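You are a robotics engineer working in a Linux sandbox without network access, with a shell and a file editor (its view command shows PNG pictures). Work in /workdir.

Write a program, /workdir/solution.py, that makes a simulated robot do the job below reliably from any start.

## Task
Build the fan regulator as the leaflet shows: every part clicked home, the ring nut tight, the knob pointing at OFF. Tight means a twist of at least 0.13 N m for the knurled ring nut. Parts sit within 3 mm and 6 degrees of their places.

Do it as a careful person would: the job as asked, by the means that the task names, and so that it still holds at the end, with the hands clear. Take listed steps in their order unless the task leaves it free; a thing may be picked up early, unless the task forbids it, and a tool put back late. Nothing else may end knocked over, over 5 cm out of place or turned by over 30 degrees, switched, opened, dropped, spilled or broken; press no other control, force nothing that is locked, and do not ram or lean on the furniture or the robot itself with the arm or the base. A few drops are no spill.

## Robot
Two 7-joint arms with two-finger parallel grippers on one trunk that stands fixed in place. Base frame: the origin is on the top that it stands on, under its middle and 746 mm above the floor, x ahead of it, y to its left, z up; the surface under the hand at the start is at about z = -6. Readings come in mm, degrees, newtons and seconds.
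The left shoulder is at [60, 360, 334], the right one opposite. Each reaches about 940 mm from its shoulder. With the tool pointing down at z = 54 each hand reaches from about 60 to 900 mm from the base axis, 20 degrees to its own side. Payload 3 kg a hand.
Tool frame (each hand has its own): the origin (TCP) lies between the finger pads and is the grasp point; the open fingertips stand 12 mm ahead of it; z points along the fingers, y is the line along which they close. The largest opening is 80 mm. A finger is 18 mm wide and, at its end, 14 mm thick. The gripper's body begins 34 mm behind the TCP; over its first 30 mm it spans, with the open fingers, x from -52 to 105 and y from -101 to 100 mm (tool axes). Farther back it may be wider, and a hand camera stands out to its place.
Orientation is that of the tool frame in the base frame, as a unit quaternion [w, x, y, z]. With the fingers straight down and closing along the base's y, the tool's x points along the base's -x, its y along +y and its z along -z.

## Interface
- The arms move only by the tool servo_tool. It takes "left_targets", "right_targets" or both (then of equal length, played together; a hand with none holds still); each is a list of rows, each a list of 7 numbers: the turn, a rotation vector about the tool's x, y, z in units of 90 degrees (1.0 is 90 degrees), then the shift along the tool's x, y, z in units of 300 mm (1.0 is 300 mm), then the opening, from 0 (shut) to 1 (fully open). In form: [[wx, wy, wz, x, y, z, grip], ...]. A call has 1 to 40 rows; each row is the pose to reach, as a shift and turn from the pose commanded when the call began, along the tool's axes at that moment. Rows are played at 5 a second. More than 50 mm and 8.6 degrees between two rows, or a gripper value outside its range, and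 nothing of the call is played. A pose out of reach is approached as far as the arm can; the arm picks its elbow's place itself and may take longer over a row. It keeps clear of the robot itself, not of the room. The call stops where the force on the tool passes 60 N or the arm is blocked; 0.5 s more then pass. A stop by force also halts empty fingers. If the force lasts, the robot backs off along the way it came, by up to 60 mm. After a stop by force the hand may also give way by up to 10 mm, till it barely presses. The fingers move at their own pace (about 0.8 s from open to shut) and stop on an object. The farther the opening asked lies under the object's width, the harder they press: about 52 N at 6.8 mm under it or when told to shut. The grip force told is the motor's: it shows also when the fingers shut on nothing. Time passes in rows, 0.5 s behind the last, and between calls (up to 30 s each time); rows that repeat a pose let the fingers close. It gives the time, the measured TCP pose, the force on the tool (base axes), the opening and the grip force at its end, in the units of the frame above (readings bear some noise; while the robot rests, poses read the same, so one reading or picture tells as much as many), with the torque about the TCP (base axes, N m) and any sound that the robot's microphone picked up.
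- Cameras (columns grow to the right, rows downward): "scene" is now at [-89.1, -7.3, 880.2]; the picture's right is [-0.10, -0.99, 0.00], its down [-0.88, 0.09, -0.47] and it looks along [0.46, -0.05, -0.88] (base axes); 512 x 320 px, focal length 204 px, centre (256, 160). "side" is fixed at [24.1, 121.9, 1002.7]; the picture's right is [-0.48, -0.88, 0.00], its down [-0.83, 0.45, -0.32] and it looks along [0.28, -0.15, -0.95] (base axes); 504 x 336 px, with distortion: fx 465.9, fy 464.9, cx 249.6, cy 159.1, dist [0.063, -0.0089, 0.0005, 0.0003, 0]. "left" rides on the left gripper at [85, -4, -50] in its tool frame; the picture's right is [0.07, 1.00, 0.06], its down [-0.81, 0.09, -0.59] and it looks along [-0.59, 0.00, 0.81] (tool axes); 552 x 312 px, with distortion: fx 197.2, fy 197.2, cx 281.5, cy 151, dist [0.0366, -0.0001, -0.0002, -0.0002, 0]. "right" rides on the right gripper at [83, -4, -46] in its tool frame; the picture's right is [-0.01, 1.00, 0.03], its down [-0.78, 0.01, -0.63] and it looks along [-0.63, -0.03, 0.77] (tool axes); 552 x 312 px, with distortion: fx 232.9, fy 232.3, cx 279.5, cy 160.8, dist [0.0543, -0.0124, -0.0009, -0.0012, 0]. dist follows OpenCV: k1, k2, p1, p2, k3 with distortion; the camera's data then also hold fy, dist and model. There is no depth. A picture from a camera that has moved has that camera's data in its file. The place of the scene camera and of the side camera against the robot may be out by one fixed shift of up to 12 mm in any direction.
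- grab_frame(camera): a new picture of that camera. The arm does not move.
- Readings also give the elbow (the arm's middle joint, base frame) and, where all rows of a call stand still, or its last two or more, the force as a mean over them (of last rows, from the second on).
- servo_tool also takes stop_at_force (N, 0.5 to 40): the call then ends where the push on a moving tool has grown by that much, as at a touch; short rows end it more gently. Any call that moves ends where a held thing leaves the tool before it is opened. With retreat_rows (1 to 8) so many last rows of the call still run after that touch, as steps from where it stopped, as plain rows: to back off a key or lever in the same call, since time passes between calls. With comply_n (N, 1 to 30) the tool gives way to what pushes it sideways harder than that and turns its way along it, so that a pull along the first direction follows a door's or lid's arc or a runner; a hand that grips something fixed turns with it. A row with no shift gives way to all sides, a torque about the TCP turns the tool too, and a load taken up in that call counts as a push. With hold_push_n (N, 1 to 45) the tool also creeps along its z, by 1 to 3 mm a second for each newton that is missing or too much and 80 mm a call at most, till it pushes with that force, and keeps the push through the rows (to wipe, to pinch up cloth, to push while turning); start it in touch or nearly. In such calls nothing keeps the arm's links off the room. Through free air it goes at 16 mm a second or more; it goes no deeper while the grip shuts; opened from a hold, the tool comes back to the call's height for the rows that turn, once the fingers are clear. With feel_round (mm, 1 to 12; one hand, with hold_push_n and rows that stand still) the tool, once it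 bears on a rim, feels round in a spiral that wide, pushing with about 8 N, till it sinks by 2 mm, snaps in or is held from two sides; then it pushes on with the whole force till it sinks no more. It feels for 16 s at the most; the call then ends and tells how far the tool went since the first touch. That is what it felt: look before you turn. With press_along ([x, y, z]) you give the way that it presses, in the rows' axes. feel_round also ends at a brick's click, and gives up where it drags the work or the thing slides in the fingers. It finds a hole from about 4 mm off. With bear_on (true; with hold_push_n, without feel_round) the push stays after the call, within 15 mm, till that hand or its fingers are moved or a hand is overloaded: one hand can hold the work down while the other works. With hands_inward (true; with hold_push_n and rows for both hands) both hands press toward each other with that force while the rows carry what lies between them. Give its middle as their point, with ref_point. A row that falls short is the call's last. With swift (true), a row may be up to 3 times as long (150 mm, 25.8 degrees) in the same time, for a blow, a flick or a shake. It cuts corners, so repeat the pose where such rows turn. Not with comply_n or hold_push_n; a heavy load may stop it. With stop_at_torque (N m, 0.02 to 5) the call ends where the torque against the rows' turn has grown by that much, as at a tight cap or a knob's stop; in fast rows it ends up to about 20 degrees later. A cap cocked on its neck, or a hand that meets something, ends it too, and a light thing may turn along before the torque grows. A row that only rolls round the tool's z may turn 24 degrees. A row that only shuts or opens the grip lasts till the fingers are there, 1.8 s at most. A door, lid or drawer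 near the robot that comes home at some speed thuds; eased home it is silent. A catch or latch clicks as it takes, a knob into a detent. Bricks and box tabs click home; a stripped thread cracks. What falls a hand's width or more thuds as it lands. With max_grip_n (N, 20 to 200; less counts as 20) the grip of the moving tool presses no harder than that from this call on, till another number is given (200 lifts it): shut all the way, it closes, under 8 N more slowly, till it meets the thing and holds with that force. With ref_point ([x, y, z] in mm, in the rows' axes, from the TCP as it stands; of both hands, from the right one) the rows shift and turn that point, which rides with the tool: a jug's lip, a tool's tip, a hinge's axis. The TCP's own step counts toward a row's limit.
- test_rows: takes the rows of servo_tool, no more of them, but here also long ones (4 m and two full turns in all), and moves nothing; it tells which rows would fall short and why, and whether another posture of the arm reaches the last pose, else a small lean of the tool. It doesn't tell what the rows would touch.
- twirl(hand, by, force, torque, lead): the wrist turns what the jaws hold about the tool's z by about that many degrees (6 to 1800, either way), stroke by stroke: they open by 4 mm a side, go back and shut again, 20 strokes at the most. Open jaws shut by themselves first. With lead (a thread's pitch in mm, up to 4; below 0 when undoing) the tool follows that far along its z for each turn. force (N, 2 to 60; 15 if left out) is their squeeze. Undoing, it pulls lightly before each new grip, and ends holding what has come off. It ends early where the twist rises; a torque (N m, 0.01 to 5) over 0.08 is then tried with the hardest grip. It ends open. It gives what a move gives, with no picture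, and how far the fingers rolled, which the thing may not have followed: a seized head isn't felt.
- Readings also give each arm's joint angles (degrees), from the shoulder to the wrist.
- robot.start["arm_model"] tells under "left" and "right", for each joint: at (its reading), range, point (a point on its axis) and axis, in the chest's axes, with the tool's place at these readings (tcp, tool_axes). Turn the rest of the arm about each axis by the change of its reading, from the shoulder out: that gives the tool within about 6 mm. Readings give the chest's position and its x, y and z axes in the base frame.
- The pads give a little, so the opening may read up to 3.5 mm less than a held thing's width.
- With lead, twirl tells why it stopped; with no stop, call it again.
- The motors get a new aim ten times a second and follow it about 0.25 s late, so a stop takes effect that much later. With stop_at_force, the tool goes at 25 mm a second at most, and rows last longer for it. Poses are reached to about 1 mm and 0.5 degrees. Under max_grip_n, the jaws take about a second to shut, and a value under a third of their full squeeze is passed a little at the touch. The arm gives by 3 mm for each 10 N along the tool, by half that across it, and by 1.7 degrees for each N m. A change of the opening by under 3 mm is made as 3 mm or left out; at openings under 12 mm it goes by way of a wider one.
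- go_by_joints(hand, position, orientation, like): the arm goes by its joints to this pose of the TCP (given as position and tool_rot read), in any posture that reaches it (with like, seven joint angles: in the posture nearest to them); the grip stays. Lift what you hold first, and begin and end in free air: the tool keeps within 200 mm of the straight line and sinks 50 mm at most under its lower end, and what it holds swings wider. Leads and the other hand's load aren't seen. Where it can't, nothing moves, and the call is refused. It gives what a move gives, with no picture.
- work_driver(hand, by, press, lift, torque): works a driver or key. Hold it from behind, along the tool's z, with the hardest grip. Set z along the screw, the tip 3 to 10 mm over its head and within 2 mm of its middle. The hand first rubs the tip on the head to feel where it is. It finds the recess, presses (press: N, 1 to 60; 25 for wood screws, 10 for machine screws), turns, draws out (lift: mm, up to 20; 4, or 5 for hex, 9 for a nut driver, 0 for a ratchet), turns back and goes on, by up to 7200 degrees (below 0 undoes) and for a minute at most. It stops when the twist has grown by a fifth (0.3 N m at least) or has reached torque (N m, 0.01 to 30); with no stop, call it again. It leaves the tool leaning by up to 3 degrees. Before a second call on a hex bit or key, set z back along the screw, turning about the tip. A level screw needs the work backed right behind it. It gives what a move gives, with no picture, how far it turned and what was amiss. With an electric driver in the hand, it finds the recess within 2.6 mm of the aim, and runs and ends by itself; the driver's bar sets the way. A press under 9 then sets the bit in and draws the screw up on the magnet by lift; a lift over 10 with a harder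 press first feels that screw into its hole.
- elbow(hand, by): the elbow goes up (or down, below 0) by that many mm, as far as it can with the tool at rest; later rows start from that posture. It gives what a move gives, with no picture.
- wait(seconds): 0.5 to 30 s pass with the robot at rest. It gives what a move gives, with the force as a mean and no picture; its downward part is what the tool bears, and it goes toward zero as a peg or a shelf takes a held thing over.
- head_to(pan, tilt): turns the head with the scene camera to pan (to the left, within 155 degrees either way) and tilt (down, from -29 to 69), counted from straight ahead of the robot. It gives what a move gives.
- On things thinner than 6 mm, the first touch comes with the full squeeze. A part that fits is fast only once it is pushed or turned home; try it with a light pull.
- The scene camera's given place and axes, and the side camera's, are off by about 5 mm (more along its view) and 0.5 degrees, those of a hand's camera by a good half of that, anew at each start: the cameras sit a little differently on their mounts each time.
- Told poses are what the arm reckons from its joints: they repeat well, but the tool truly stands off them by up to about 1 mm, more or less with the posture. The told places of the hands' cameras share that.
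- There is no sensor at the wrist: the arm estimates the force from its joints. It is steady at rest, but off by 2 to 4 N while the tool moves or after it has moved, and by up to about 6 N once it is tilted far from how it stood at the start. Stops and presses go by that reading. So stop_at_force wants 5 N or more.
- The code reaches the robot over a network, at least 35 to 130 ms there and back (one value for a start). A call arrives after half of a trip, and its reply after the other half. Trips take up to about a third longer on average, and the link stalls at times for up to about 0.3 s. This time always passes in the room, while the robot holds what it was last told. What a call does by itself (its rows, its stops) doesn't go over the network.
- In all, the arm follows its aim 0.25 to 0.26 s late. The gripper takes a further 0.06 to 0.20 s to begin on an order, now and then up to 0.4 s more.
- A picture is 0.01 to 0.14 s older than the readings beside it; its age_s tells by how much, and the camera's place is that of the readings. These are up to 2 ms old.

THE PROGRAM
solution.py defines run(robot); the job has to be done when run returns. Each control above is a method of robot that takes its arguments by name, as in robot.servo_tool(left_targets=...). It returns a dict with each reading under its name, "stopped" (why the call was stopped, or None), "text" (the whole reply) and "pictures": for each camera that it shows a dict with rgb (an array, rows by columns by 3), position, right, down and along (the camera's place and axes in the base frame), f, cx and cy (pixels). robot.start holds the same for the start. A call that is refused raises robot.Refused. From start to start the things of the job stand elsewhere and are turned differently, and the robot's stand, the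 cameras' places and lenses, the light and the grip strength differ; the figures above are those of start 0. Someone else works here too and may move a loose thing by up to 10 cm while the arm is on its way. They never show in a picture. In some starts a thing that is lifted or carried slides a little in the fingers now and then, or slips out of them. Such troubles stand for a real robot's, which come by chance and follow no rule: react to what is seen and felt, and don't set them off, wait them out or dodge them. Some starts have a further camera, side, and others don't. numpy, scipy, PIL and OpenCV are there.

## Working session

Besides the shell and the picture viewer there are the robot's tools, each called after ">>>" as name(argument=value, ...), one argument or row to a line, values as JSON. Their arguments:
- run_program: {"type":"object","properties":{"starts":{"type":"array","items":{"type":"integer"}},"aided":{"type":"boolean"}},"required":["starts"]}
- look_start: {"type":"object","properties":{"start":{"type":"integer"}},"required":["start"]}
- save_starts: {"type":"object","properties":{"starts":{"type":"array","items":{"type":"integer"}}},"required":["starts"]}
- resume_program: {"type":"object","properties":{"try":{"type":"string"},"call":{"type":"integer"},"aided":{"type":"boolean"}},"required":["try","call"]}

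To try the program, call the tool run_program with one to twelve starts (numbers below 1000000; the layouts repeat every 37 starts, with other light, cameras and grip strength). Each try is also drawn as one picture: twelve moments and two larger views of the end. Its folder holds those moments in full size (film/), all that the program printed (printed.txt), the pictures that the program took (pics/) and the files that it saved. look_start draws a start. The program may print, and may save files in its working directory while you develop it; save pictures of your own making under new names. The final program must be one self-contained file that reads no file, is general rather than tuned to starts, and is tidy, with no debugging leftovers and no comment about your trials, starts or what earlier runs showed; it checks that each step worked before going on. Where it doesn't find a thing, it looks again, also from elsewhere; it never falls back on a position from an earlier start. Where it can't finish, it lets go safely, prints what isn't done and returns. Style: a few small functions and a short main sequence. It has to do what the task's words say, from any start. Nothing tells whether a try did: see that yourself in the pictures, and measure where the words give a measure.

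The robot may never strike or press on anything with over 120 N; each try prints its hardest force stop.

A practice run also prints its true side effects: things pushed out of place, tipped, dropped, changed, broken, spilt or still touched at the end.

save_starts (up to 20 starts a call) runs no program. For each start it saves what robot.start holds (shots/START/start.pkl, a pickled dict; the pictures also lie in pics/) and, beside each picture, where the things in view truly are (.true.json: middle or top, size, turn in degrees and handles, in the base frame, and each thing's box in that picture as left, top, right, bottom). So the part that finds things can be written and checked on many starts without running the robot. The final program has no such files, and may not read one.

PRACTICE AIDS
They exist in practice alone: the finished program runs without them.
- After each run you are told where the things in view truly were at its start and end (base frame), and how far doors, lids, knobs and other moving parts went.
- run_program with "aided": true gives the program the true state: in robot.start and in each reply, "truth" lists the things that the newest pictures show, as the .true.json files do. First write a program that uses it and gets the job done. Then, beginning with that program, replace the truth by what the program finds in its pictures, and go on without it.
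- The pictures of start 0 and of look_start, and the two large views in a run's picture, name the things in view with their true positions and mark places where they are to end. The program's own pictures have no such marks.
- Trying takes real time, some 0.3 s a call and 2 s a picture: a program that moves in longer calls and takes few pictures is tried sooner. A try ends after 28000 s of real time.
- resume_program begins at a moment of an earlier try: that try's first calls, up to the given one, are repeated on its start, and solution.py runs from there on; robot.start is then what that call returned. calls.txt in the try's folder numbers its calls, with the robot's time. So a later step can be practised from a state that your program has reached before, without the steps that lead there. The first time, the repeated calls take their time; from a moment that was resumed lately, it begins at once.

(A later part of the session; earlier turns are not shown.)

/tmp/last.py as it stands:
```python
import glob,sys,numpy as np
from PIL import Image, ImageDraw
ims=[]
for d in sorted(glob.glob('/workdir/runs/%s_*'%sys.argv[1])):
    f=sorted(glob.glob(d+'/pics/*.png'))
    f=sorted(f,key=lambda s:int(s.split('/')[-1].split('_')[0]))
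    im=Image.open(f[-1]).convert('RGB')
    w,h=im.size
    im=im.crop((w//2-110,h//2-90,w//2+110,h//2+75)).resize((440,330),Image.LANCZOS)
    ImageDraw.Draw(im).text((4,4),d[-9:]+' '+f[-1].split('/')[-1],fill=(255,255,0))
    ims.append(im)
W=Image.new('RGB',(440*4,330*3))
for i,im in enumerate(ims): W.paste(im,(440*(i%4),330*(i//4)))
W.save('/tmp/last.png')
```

>>> run_program(
  starts=[3057,3058,3059,3060,3061,3063,3064,3065,3066,3067,3068,3069],
)

```text
start 3057: the program ran to its end; ended at 1746 s after 986 calls; force stops 0; side effects: none; picture: runs/089_start3057/film.png
truly, at the start (base frame, mm): dial plate middle [427.0, -231.0, 20.0], turned 180.0 degrees; circuit board middle [358.0, 248.0, 21.0], turned 100.0 degrees; rotary switch middle [270.0, 256.0, 19.0], turned 48.0 degrees; large capacitor middle [248.0, 333.0, 13.0], turned 48.0 degrees; medium capacitor middle [347.0, 142.0, 12.0], turned -114.0 degrees; small capacitor middle [418.0, 128.0, 11.0], turned -161.0 degrees; ceramic resistor middle [235.0, 15.0, 11.0], turned -70.0 degrees; terminal block middle [192.0, 44.0, 0.0], turned -168.0 degrees; regulator cover middle [387.0, -92.0, 24.0], turned -169.0 degrees; knurled ring nut middle [240.0, -376.0, -1.0], turned 178.0 degrees; regulator knob middle [217.0, -86.0, 10.0], turned -167.0 degrees; fan regulator leaflet middle [596.0, 90.0, 128.0], turned -86.0 degrees; regulator base middle [345.0, 33.0, 16.0], turned -83.0 degrees; regulator kit board middle [335.0, 32.0, 7.0], turned -83.0 degrees
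truly, at the end (base frame, mm): dial plate middle [345.0, 34.0, 47.0], turned -84.0 degrees; circuit board middle [345.0, 33.0, 21.0], turned -84.0 degrees; rotary switch middle [345.0, 33.0, 45.0], turned 96.0 degrees; large capacitor middle [342.0, 59.0, 30.0], turned -84.0 degrees; medium capacitor middle [340.0, 77.0, 29.0], turned 97.0 degrees; small capacitor middle [348.0, 10.0, 28.0], turned -84.0 degrees; ceramic resistor middle [349.0, -2.0, 28.0], turned -84.0 degrees; terminal block middle [350.0, -15.0, 28.0], turned 96.0 degrees; regulator cover middle [345.0, 33.0, 31.0], turned -83.0 degrees; knurled ring nut middle [345.0, 33.0, 52.0], turned -32.0 degrees; regulator knob middle [345.0, 33.0, 66.0], turned -85.0 degrees
A part popped loose and clicked home again.
Looking again: the knob is not where it seemed to be.

start 3058: the program ran to its end; ended at 1997 s after 1112 calls; force stops 0; side effects: none; picture: runs/089_start3058/film.png
truly, at the start (base frame, mm): dial plate middle [331.0, -269.0, 17.0], turned -14.0 degrees; circuit board middle [418.0, 198.0, 18.0], turned -92.0 degrees; rotary switch middle [348.0, 334.0, 16.0], turned 73.0 degrees; large capacitor middle [298.0, 248.0, 9.0], turned 140.0 degrees; medium capacitor middle [469.0, 29.0, -3.0], turned -45.0 degrees; small capacitor middle [450.0, 83.0, 7.0], turned -14.0 degrees; ceramic resistor middle [182.0, -46.0, 2.0], turned 175.0 degrees; terminal block middle [410.0, -361.0, -3.0], turned -100.0 degrees; regulator cover middle [362.0, -142.0, 20.0], turned -19.0 degrees; knurled ring nut middle [185.0, -222.0, 7.0], turned -157.0 degrees; regulator knob middle [217.0, -138.0, 12.0], turned 21.0 degrees; fan regulator leaflet middle [592.0, -33.0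, 125.0], turned -99.0 degrees; regulator base middle [338.0, 10.0, 13.0], turned -101.0 degrees; regulator kit board middle [329.0, 12.0, 4.0], turned -101.0 degrees
truly, at the end (base frame, mm): dial plate middle [339.0, 10.0, 43.0], turned -101.0 degrees; circuit board middle [338.0, 9.0, 18.0], turned -101.0 degrees; rotary switch middle [338.0, 9.0, 41.0], turned 79.0 degrees; large capacitor middle [343.0, 34.0, 26.0], turned 79.0 degrees; medium capacitor middle [346.0, 51.0, 25.0], turned 79.0 degrees; small capacitor middle [334.0, -13.0, 24.0], turned 80.0 degrees; ceramic resistor middle [332.0, -25.0, 25.0], turned 79.0 degrees; terminal block middle [329.0, -37.0, 25.0], turned -101.0 degrees; regulator cover middle [338.0, 9.0, 28.0], turned -101.0 degrees; knurled ring nut middle [338.0, 9.0, 48.0], turned -61.0 degrees; regulator knob middle [338.0, 9.0, 62.0], turned -103.0 degrees
Looking again: the part slipped out.
Looking again: the terminal block is not where it seemed to be.
Looking again: the part slipped out.

start 3059: the program ran to its end; ended at 1651 s after 982 calls; force stops 0; side effects: none; picture: runs/089_start3059/film.png
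truly, at the start (base frame, mm): dial plate middle [393.0, -255.0, 24.0], turned 25.0 degrees; circuit board middle [369.0, 219.0, 24.0], turned 94.0 degrees; rotary switch middle [302.0, 277.0, 23.0], turned -19.0 degrees; large capacitor middle [217.0, 261.0, 16.0], turned 32.0 degrees; medium capacitor middle [308.0, -276.0, 15.0], turned 150.0 degrees; small capacitor middle [456.0, 172.0, 3.0], turned 65.0 degrees; ceramic resistor middle [182.0, -177.0, 3.0], turned 13.0 degrees; terminal block middle [435.0, -2.0, 15.0], turned 7.0 degrees; regulator cover middle [348.0, -152.0, 27.0], turned 178.0 degrees; knurled ring nut middle [210.0, -337.0, 2.0], turned -20.0 degrees; regulator knob middle [230.0, -59.0, 19.0], turned 132.0 degrees; fan regulator leaflet middle [589.0, 66.0, 132.0], turned -91.0 degrees; regulator base middle [337.0, 12.0, 20.0], turned -89.0 degrees; regulator kit board middle [327.0, 12.0, 10.0], turned -89.0 degrees; yellow link lead middle [305.0, -526.0, 3.0]
truly, at the end (base frame, mm): dial plate middle [338.0, 11.0, 49.0], turned -88.0 degrees; circuit board middle [338.0, 11.0, 25.0], turned -89.0 degrees; rotary switch middle [338.0, 11.0, 48.0], turned 91.0 degrees; large capacitor middle [337.0, 37.0, 33.0], turned -88.0 degrees; medium capacitor middle [337.0, 54.0, 32.0], turned 92.0 degrees; small capacitor middle [338.0, -11.0, 31.0], turned 93.0 degrees; ceramic resistor middle [339.0, -23.0, 31.0], turned 91.0 degrees; terminal block middle [339.0, -36.0, 31.0], turned 91.0 degrees; regulator cover middle [338.0, 11.0, 34.0], turned -89.0 degrees; knurled ring nut middle [338.0, 11.0, 55.0], turned 122.0 degrees; regulator knob middle [338.0, 11.0, 69.0], turned -89.0 degrees
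A part popped loose and clicked home again.
A part popped loose and clicked home again.

start 3060: the program ran to its end; ended at 1841 s after 1158 calls; force stops 0; side effects: none; picture: runs/089_start3060/film.png
truly, at the start (base frame, mm): dial plate middle [346.0, -330.0, 23.0], turned -38.0 degrees; circuit board middle [433.0, 154.0, 24.0], turned -130.0 degrees; rotary switch middle [301.0, 179.0, 22.0], turned -109.0 degrees; large capacitor middle [456.0, 241.0, 15.0], turned 23.0 degrees; medium capacitor middle [282.0, 8.0, 14.0], turned 44.0 degrees; small capacitor middle [366.0, 103.0, 13.0], turned 123.0 degrees; ceramic resistor middle [259.0, -353.0, 14.0], turned 171.0 degrees; terminal block middle [163.0, -207.0, 2.0], turned 23.0 degrees; regulator cover middle [328.0, -203.0, 26.0], turned -129.0 degrees; knurled ring nut middle [216.0, -396.0, 1.0], turned 11.0 degrees; regulator knob middle [222.0, -123.0, 18.0], turned -70.0 degrees; fan regulator leaflet middle [586.0, -45.0, 130.0], turned -102.0 degrees; yellow link lead middle [213.0, -528.0, -1.0]; regulator base middle [350.0, -43.0, 19.0], turned -102.0 degrees; regulator kit board middle [340.0, -41.0, 9.0], turned -102.0 degrees; yellow link plug middle [181.0, -566.0, 2.0], turned 84.0 degrees
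truly, at the end (base frame, mm): dial plate middle [350.0, -43.0, 50.0], turned -102.0 degrees; circuit board middle [350.0, -43.0, 24.0], turned -102.0 degrees; rotary switch middle [351.0, -43.0, 48.0], turned 78.0 degrees; large capacitor middle [356.0, -17.0, 33.0], turned 78.0 degrees; medium capacitor middle [360.0, 1.0, 32.0], turned -102.0 degrees; small capacitor middle [345.0, -66.0, 31.0], turned -102.0 degrees; ceramic resistor middle [343.0, -78.0, 31.0], turned -102.0 degrees; terminal block middle [340.0, -91.0, 31.0], turned -103.0 degrees; regulator cover middle [350.0, -43.0, 34.0], turned -102.0 degrees; knurled ring nut middle [351.0, -43.0, 56.0], turned 54.0 degrees; regulator knob middle [351.0, -43.0, 70.0], turned -103.0 degrees
A part popped loose and clicked home again.
Looking again: the knob is not where it seemed to be.

start 3061: the program ran to its end; ended at 1632 s after 939 calls; force stops 0; side effects: none; picture: runs/089_start3061/film.png
truly, at the start (base frame, mm): dial plate middle [409.0, -103.0, 21.0], turned -158.0 degrees; circuit board middle [384.0, 363.0, 22.0], turned -85.0 degrees; rotary switch middle [268.0, 523.0, 6.0], turned 99.0 degrees; large capacitor middle [248.0, 417.0, 13.0], turned 7.0 degrees; medium capacitor middle [285.0, 380.0, 12.0], turned 160.0 degrees; small capacitor middle [329.0, 253.0, 11.0], turned 179.0 degrees; ceramic resistor middle [237.0, 2.0, 12.0], turned -155.0 degrees; terminal block middle [250.0, 167.0, 12.0], turned -47.0 degrees; regulator cover middle [374.0, -4.0, 24.0], turned 80.0 degrees; knurled ring nut middle [278.0, -124.0, 11.0], turned -154.0 degrees; regulator knob middle [193.0, 120.0, 5.0], turned -11.0 degrees; fan regulator leaflet middle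 [599.0, 198.0, 129.0], turned -91.0 degrees; yellow link lead middle [266.0, 688.0, -2.0]; regulator base middle [354.0, 162.0, 17.0], turned -88.0 degrees; regulator kit board middle [345.0, 162.0, 8.0], turned -88.0 degrees
truly, at the end (base frame, mm): dial plate middle [354.0, 161.0, 46.0], turned -88.0 degrees; circuit board middle [354.0, 161.0, 22.0], turned -88.0 degrees; rotary switch middle [354.0, 161.0, 45.0], turned -88.0 degrees; large capacitor middle [353.0, 187.0, 30.0], turned -88.0 degrees; medium capacitor middle [353.0, 204.0, 29.0], turned -88.0 degrees; small capacitor middle [355.0, 139.0, 28.0], turned 93.0 degrees; ceramic resistor middle [356.0, 127.0, 29.0], turned 92.0 degrees; terminal block middle [356.0, 114.0, 29.0], turned -88.0 degrees; regulator cover middle [354.0, 161.0, 32.0], turned -88.0 degrees; knurled ring nut middle [354.0, 161.0, 52.0], turned -32.0 degrees; regulator knob middle [354.0, 161.0, 66.0], turned -88.0 degrees

start 3063: the program ran to its end; ended at 2427 s after 1418 calls; force stops 0; side effects: none; picture: runs/089_start3063/film.png
truly, at the start (base frame, mm): dial plate middle [374.0, -209.0, 19.0], turned -160.0 degrees; circuit board middle [334.0, 269.0, 20.0], turned 82.0 degrees; rotary switch middle [210.0, -96.0, 18.0], turned -81.0 degrees; large capacitor middle [301.0, 359.0, 11.0], turned -87.0 degrees; medium capacitor middle [385.0, 70.0, 10.0], turned -66.0 degrees; small capacitor middle [389.0, 288.0, 9.0], turned 163.0 degrees; ceramic resistor middle [310.0, -170.0, 10.0], turned -148.0 degrees; terminal block middle [146.0, 22.0, -1.0], turned 115.0 degrees; regulator cover middle [363.0, -77.0, 22.0], turned 53.0 degrees; knurled ring nut middle [269.0, -300.0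, -2.0], turned -105.0 degrees; regulator knob middle [173.0, -148.0, 3.0], turned 124.0 degrees; fan regulator leaflet middle [555.0, 107.0, 127.0], turned -88.0 degrees; yellow link lead middle [251.0, -464.0, -4.0]; regulator base middle [306.0, 63.0, 15.0], turned -87.0 degrees; regulator kit board middle [296.0, 62.0, 6.0], turned -87.0 degrees; yellow link plug middle [182.0, -508.0, -1.0], turned 81.0 degrees
truly, at the end (base frame, mm): dial plate middle [306.0, 62.0, 46.0], turned -86.0 degrees; circuit board middle [306.0, 62.0, 20.0], turned -86.0 degrees; rotary switch middle [306.0, 62.0, 44.0], turned 92.0 degrees; large capacitor middle [305.0, 88.0, 29.0], turned -86.0 degrees; medium capacitor middle [303.0, 106.0, 28.0], turned 94.0 degrees; small capacitor middle [308.0, 39.0, 27.0], turned -87.0 degrees; ceramic resistor middle [309.0, 27.0, 27.0], turned -86.0 degrees; terminal block middle [310.0, 14.0, 27.0], turned -87.0 degrees; regulator cover middle [306.0, 62.0, 30.0], turned -86.0 degrees; knurled ring nut middle [306.0, 62.0, 51.0], turned -1.0 degrees; regulator knob middle [306.0, 62.0, 65.0], turned -85.0 degrees
Looking again: the rotary switch is not where it seemed to be.
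Looking again: the part can't be carried there.
Looking again: the part slipped out.
Looking again: the part slipped out.
A part popped loose and clicked home again.

start 3064: the program ran to its end; ended at 1739 s after 999 calls; force stops 0; side effects: none; picture: runs/089_start3064/film.png
truly, at the start (base frame, mm): dial plate middle [433.0, -216.0, 20.0], turned -12.0 degrees; circuit board middle [337.0, 246.0, 21.0], turned -76.0 degrees; rotary switch middle [202.0, 286.0, 19.0], turned 101.0 degrees; large capacitor middle [168.0, 273.0, 12.0], turned 173.0 degrees; medium capacitor middle [400.0, 24.0, 11.0], turned -27.0 degrees; small capacitor middle [381.0, 79.0, 11.0], turned -176.0 degrees; ceramic resistor middle [258.0, -197.0, 11.0], turned -150.0 degrees; terminal block middle [472.0, -253.0, 11.0], turned 52.0 degrees; regulator cover middle [405.0, -126.0, 23.0], turned -162.0 degrees; knurled ring nut middle [325.0, -290.0, 10.0], turned -74.0 degrees; regulator knob middle [202.0, -55.0, 9.0], turned -60.0 degrees; fan regulator leaflet middle [600.0, -15.0, 128.0], turned -79.0 degrees; yellow link lead middle [373.0, -495.0, -3.0]; yellow link plug middle [292.0, -464.0, 0.0], turned 104.0 degrees
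truly, at the end (base frame, mm): dial plate middle [336.0, 35.0, 45.0], turned -79.0 degrees; circuit board middle [336.0, 36.0, 21.0], turned -79.0 degrees; rotary switch middle [336.0, 36.0, 44.0], turned 101.0 degrees; large capacitor middle [331.0, 61.0, 29.0], turned 101.0 degrees; medium capacitor middle [328.0, 77.0, 28.0], turned -79.0 degrees; small capacitor middle [340.0, 13.0, 27.0], turned -79.0 degrees; ceramic resistor middle [342.0, 2.0, 28.0], turned -79.0 degrees; terminal block middle [345.0, -11.0, 28.0], turned 102.0 degrees; regulator cover middle [336.0, 36.0, 31.0], turned -79.0 degrees; knurled ring nut middle [336.0, 36.0, 51.0], turned -36.0 degrees; regulator knob middle [336.0, 36.0, 65.0], turned -78.0 degrees

start 3065: the program ran to its end; ended at 1621 s after 895 calls; force stops 0; side effects: none; picture: runs/089_start3065/film.png
truly, at the start (base frame, mm): dial plate middle [461.0, -278.0, 20.0], turned -173.0 degrees; circuit board middle [334.0, 189.0, 21.0], turned 108.0 degrees; rotary switch middle [235.0, -89.0, 19.0], turned -79.0 degrees; large capacitor middle [214.0, 65.0, 12.0], turned 93.0 degrees; medium capacitor middle [253.0, 139.0, 11.0], turned 151.0 degrees; small capacitor middle [407.0, 134.0, 10.0], turned -95.0 degrees; ceramic resistor middle [479.0, -330.0, 10.0], turned -37.0 degrees; terminal block middle [378.0, -283.0, 11.0], turned 41.0 degrees; regulator cover middle [438.0, -171.0, 23.0], turned 101.0 degrees; regulator knob middle [301.0, -153.0, 15.0], turned -83.0 degrees; fan regulator leaflet middle [578.0, 81.0, 127.0], turned -78.0 degrees; yellow link lead middle [370.0, -513.0, -4.0]; yellow link plug middle [288.0, -538.0, -1.0], turned 117.0 degrees; yellow link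 plug middle [349.0, -596.0, -1.0], turned 156.0 degrees; regulator base middle [342.0, -23.0, 16.0], turned -76.0 degrees; regulator kit board middle [333.0, -25.0, 6.0], turned -76.0 degrees
truly, at the end (base frame, mm): dial plate middle [342.0, -24.0, 46.0], turned -77.0 degrees; circuit board middle [342.0, -23.0, 21.0], turned -76.0 degrees; rotary switch middle [342.0, -23.0, 44.0], turned 104.0 degrees; large capacitor middle [336.0, 2.0, 29.0], turned -76.0 degrees; medium capacitor middle [332.0, 19.0, 28.0], turned -76.0 degrees; small capacitor middle [348.0, -46.0, 27.0], turned -77.0 degrees; ceramic resistor middle [351.0, -58.0, 28.0], turned 104.0 degrees; terminal block middle [354.0, -70.0, 28.0], turned -76.0 degrees; regulator cover middle [342.0, -23.0, 31.0], turned -76.0 degrees; knurled ring nut middle [342.0, -23.0, 52.0], turned 106.0 degrees; regulator knob middle [342.0, -23.0, 66.0], turned -75.0 degrees

start 3066: the program ran to its end; ended at 1708 s after 1008 calls; force stops 0; side effects: none; picture: runs/089_start3066/film.png
truly, at the start (base frame, mm): dial plate middle [317.0, -359.0, 22.0], turned -172.0 degrees; circuit board middle [418.0, 117.0, 22.0], turned -88.0 degrees; rotary switch middle [348.0, 221.0, 21.0], turned -37.0 degrees; large capacitor middle [273.0, 156.0, 14.0], turned -163.0 degrees; medium capacitor middle [183.0, -223.0, 13.0], turned -39.0 degrees; small capacitor middle [375.0, 28.0, 12.0], turned 46.0 degrees; ceramic resistor middle [178.0, -172.0, 12.0], turned 173.0 degrees; terminal block middle [389.0, -98.0, 13.0], turned 166.0 degrees; regulator cover middle [326.0, -241.0, 25.0], turned 50.0 degrees; knurled ring nut middle [222.0, -342.0, 12.0], turned 92.0 degrees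; regulator knob middle [166.0, -103.0, 5.0], turned -100.0 degrees; fan regulator leaflet middle [560.0, -159.0, 129.0], turned -100.0 degrees; regulator base middle [330.0, -77.0, 18.0], turned -103.0 degrees; regulator kit board middle [321.0, -75.0, 8.0], turned -103.0 degrees; yellow link lead middle [130.0, -571.0, -2.0]
truly, at the end (base frame, mm): dial plate middle [330.0, -76.0, 48.0], turned -102.0 degrees; circuit board middle [330.0, -77.0, 23.0], turned -102.0 degrees; rotary switch middle [330.0, -77.0, 46.0], turned -102.0 degrees; large capacitor middle [336.0, -51.0, 31.0], turned 77.0 degrees; medium capacitor middle [339.0, -34.0, 30.0], turned 76.0 degrees; small capacitor middle [325.0, -99.0, 29.0], turned 76.0 degrees; ceramic resistor middle [322.0, -111.0, 29.0], turned 77.0 degrees; terminal block middle [320.0, -124.0, 29.0], turned -103.0 degrees; regulator cover middle [330.0, -77.0, 32.0], turned -102.0 degrees; knurled ring nut middle [330.0, -77.0, 54.0], turned -47.0 degrees; regulator knob middle [330.0, -77.0, 68.0], turned -101.0 degrees

start 3067: the program ran to its end; ended at 2383 s after 1404 calls; force stops 1, the hardest at 60 N; side effects: none; picture: runs/089_start3067/film.png
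truly, at the start (base frame, mm): dial plate middle [375.0, -261.0, 19.0], turned 154.0 degrees; circuit board middle [398.0, 207.0, 20.0], turned -103.0 degrees; rotary switch middle [212.0, -192.0, 18.0], turned 137.0 degrees; large capacitor middle [267.0, 120.0, 12.0], turned -157.0 degrees; medium capacitor middle [473.0, 38.0, 0.0], turned -179.0 degrees; small capacitor middle [400.0, 101.0, 10.0], turned 87.0 degrees; ceramic resistor middle [190.0, -5.0, -1.0], turned -145.0 degrees; terminal block middle [429.0, -261.0, 11.0], turned -128.0 degrees; regulator cover middle [434.0, -74.0, 22.0], turned -71.0 degrees; knurled ring nut middle [234.0, -386.0, -2.0], turned 79.0 degrees; regulator knob middle [193.0, -89.0, 3.0], turned -91.0 degrees; fan regulator leaflet middle [586.0, -2.0, 127.0], turned -94.0 degrees; yellow link lead middle [210.0, -448.0, -3.0]; yellow link plug middle [235.0, -519.0, -1.0], turned 148.0 degrees; regulator base middle [342.0, 5.0, 16.0], turned -94.0 degrees; regulator kit board middle [333.0, 6.0, 6.0], turned -94.0 degrees
truly, at the end (base frame, mm): dial plate middle [343.0, 5.0, 45.0], turned -95.0 degrees; circuit board middle [342.0, 5.0, 20.0], turned -94.0 degrees; rotary switch middle [342.0, 5.0, 43.0], turned 85.0 degrees; large capacitor middle [344.0, 31.0, 28.0], turned 86.0 degrees; medium capacitor middle [345.0, 48.0, 28.0], turned -93.0 degrees; small capacitor middle [341.0, -17.0, 27.0], turned 86.0 degrees; ceramic resistor middle [340.0, -29.0, 27.0], turned 86.0 degrees; terminal block middle [339.0, -42.0, 27.0], turned 86.0 degrees; regulator cover middle [342.0, 5.0, 30.0], turned -94.0 degrees; knurled ring nut middle [342.0, 5.0, 51.0], turned 138.0 degrees; regulator knob middle [342.0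, 5.0, 64.0], turned -95.0 degrees
Looking again: the part slipped out.
Looking again: the part did not come up with the hand.
Looking again: the large capacitor is not where it seemed to be.
Looking again: the part slipped out.
Looking again: the hand met something on its way down.
A part popped loose and clicked home again.

start 3068: the program ran to its end; ended at 1603 s after 946 calls; force stops 0; side effects: none; picture: runs/089_start3068/film.png
truly, at the start (base frame, mm): dial plate middle [402.0, -171.0, 24.0], turned -180.0 degrees; circuit board middle [419.0, 306.0, 25.0], turned -94.0 degrees; rotary switch middle [278.0, 149.0, 23.0], turned -62.0 degrees; large capacitor middle [454.0, 389.0, 16.0], turned -17.0 degrees; medium capacitor middle [337.0, 241.0, 15.0], turned -20.0 degrees; small capacitor middle [309.0, 342.0, 14.0], turned -118.0 degrees; ceramic resistor middle [201.0, 16.0, 4.0], turned -120.0 degrees; terminal block middle [445.0, -215.0, 15.0], turned -110.0 degrees; regulator cover middle [310.0, -97.0, 27.0], turned 165.0 degrees; knurled ring nut middle [247.0, -178.0, 14.0], turned 74.0 degrees; regulator knob middle [264.0, 57.0, 19.0], turned -174.0 degrees; fan regulator leaflet middle [613.0, 34.0, 132.0], turned -94.0 degrees; regulator base middle [370.0, 103.0, 20.0], turned -93.0 degrees; regulator kit board middle [360.0, 103.0, 11.0], turned -93.0 degrees; yellow link lead middle [395.0, 637.0, 1.0]
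truly, at the end (base frame, mm): dial plate middle [369.0, 102.0, 49.0], turned -93.0 degrees; circuit board middle [369.0, 102.0, 25.0], turned -93.0 degrees; rotary switch middle [369.0, 102.0, 48.0], turned 87.0 degrees; large capacitor middle [370.0, 127.0, 33.0], turned -93.0 degrees; medium capacitor middle [371.0, 144.0, 32.0], turned 87.0 degrees; small capacitor middle [368.0, 80.0, 31.0], turned 87.0 degrees; ceramic resistor middle [367.0, 68.0, 31.0], turned 87.0 degrees; terminal block middle [367.0, 55.0, 31.0], turned 86.0 degrees; regulator cover middle [369.0, 102.0, 34.0], turned -93.0 degrees; knurled ring nut middle [369.0, 102.0, 55.0], turned -99.0 degrees; regulator knob middle [369.0, 102.0, 68.0], turned -92.0 degrees

start 3069: the program ran to its end; ended at 1728 s after 1000 calls; force stops 0; side effects: none; picture: runs/089_start3069/film.png
truly, at the start (base frame, mm): dial plate middle [383.0, -288.0, 18.0], turned -7.0 degrees; circuit board middle [424.0, 195.0, 19.0], turned 73.0 degrees; rotary switch middle [212.0, 46.0, 6.0], turned 174.0 degrees; large capacitor middle [534.0, 238.0, -2.0], turned -149.0 degrees; medium capacitor middle [358.0, 130.0, 9.0], turned 33.0 degrees; small capacitor middle [398.0, 108.0, 8.0], turned 132.0 degrees; ceramic resistor middle [290.0, -11.0, 8.0], turned 0.0 degrees; terminal block middle [459.0, -355.0, 0.0], turned -31.0 degrees; regulator cover middle [400.0, -114.0, 21.0], turned 11.0 degrees; knurled ring nut middle [178.0, -259.0, -4.0], turned -23.0 degrees; regulator knob middle [206.0, -45.0, 1.0], turned 55.0 degrees; fan regulator leaflet middle [599.0, -78.0, 125.0], turned -97.0 degrees; regulator base middle [364.0, -8.0, 14.0], turned -96.0 degrees; regulator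 kit board middle [354.0, -7.0, 4.0], turned -96.0 degrees; yellow link lead middle [233.0, -508.0, -6.0]; yellow link plug middle [192.0, -560.0, -3.0], turned 125.0 degrees
truly, at the end (base frame, mm): dial plate middle [364.0, -8.0, 44.0], turned -97.0 degrees; circuit board middle [364.0, -8.0, 19.0], turned -97.0 degrees; rotary switch middle [364.0, -8.0, 43.0], turned 83.0 degrees; large capacitor middle [367.0, 18.0, 27.0], turned 83.0 degrees; medium capacitor middle [369.0, 36.0, 26.0], turned 82.0 degrees; small capacitor middle [361.0, -31.0, 25.0], turned -97.0 degrees; ceramic resistor middle [360.0, -44.0, 26.0], turned 83.0 degrees; terminal block middle [358.0, -57.0, 26.0], turned 85.0 degrees; regulator cover middle [364.0, -8.0, 29.0], turned -97.0 degrees; knurled ring nut middle [364.0, -8.0, 50.0], turned 142.0 degrees; regulator knob middle [364.0, -8.0, 64.0], turned -99.0 degrees
Looking again: the part slipped out.
```

```bash
cd /workdir && export OMP_NUM_THREADS=1; python3 /tmp/last.py 089; cmp solution.py runs/089_start3069/solution.py && echo "solution.py is the tested file"; grep -c "DEBUG\|pickle\|truth" solution.py; for k in "slipped" "popped" "did not come up" "met something" "carried" "Stopped"; do echo "$k: $(grep -l "$k" runs/08[89]_*/printed.txt | wc -l)"; done
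```

```text
solution.py is the tested file
0
slipped: 4
popped: 6
did not come up: 1
met something: 1
carried: 1
Stopped: 0
```

View /tmp/last.png

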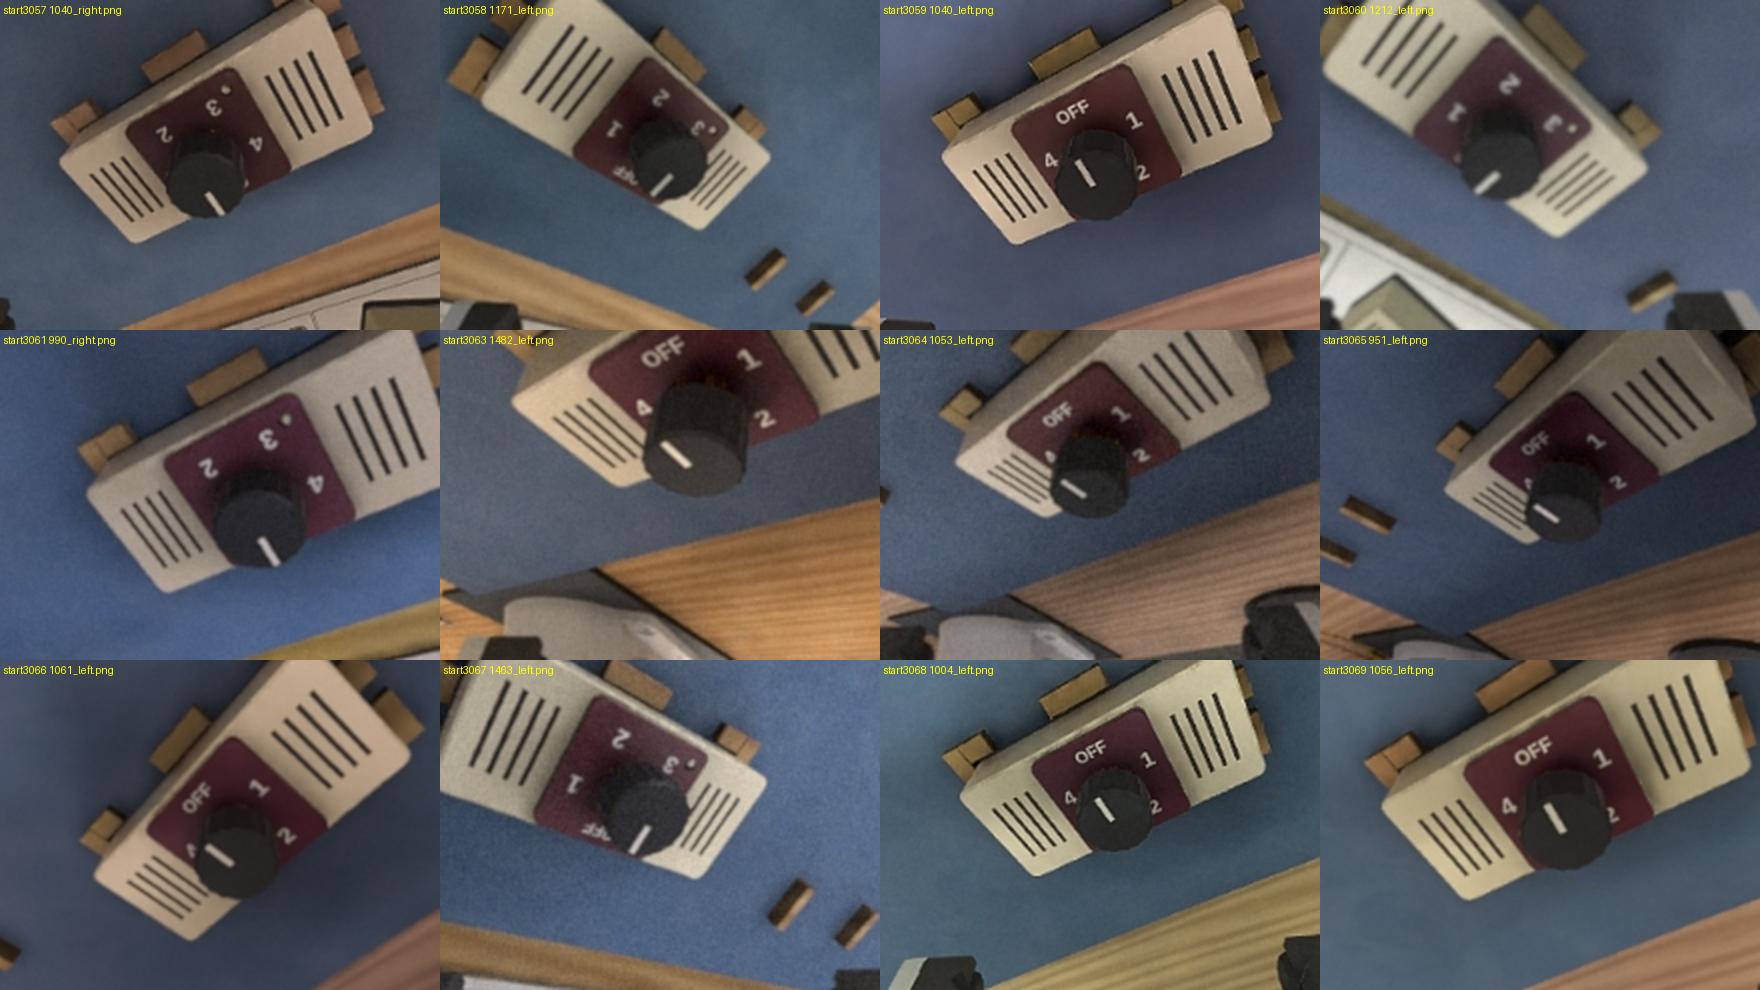

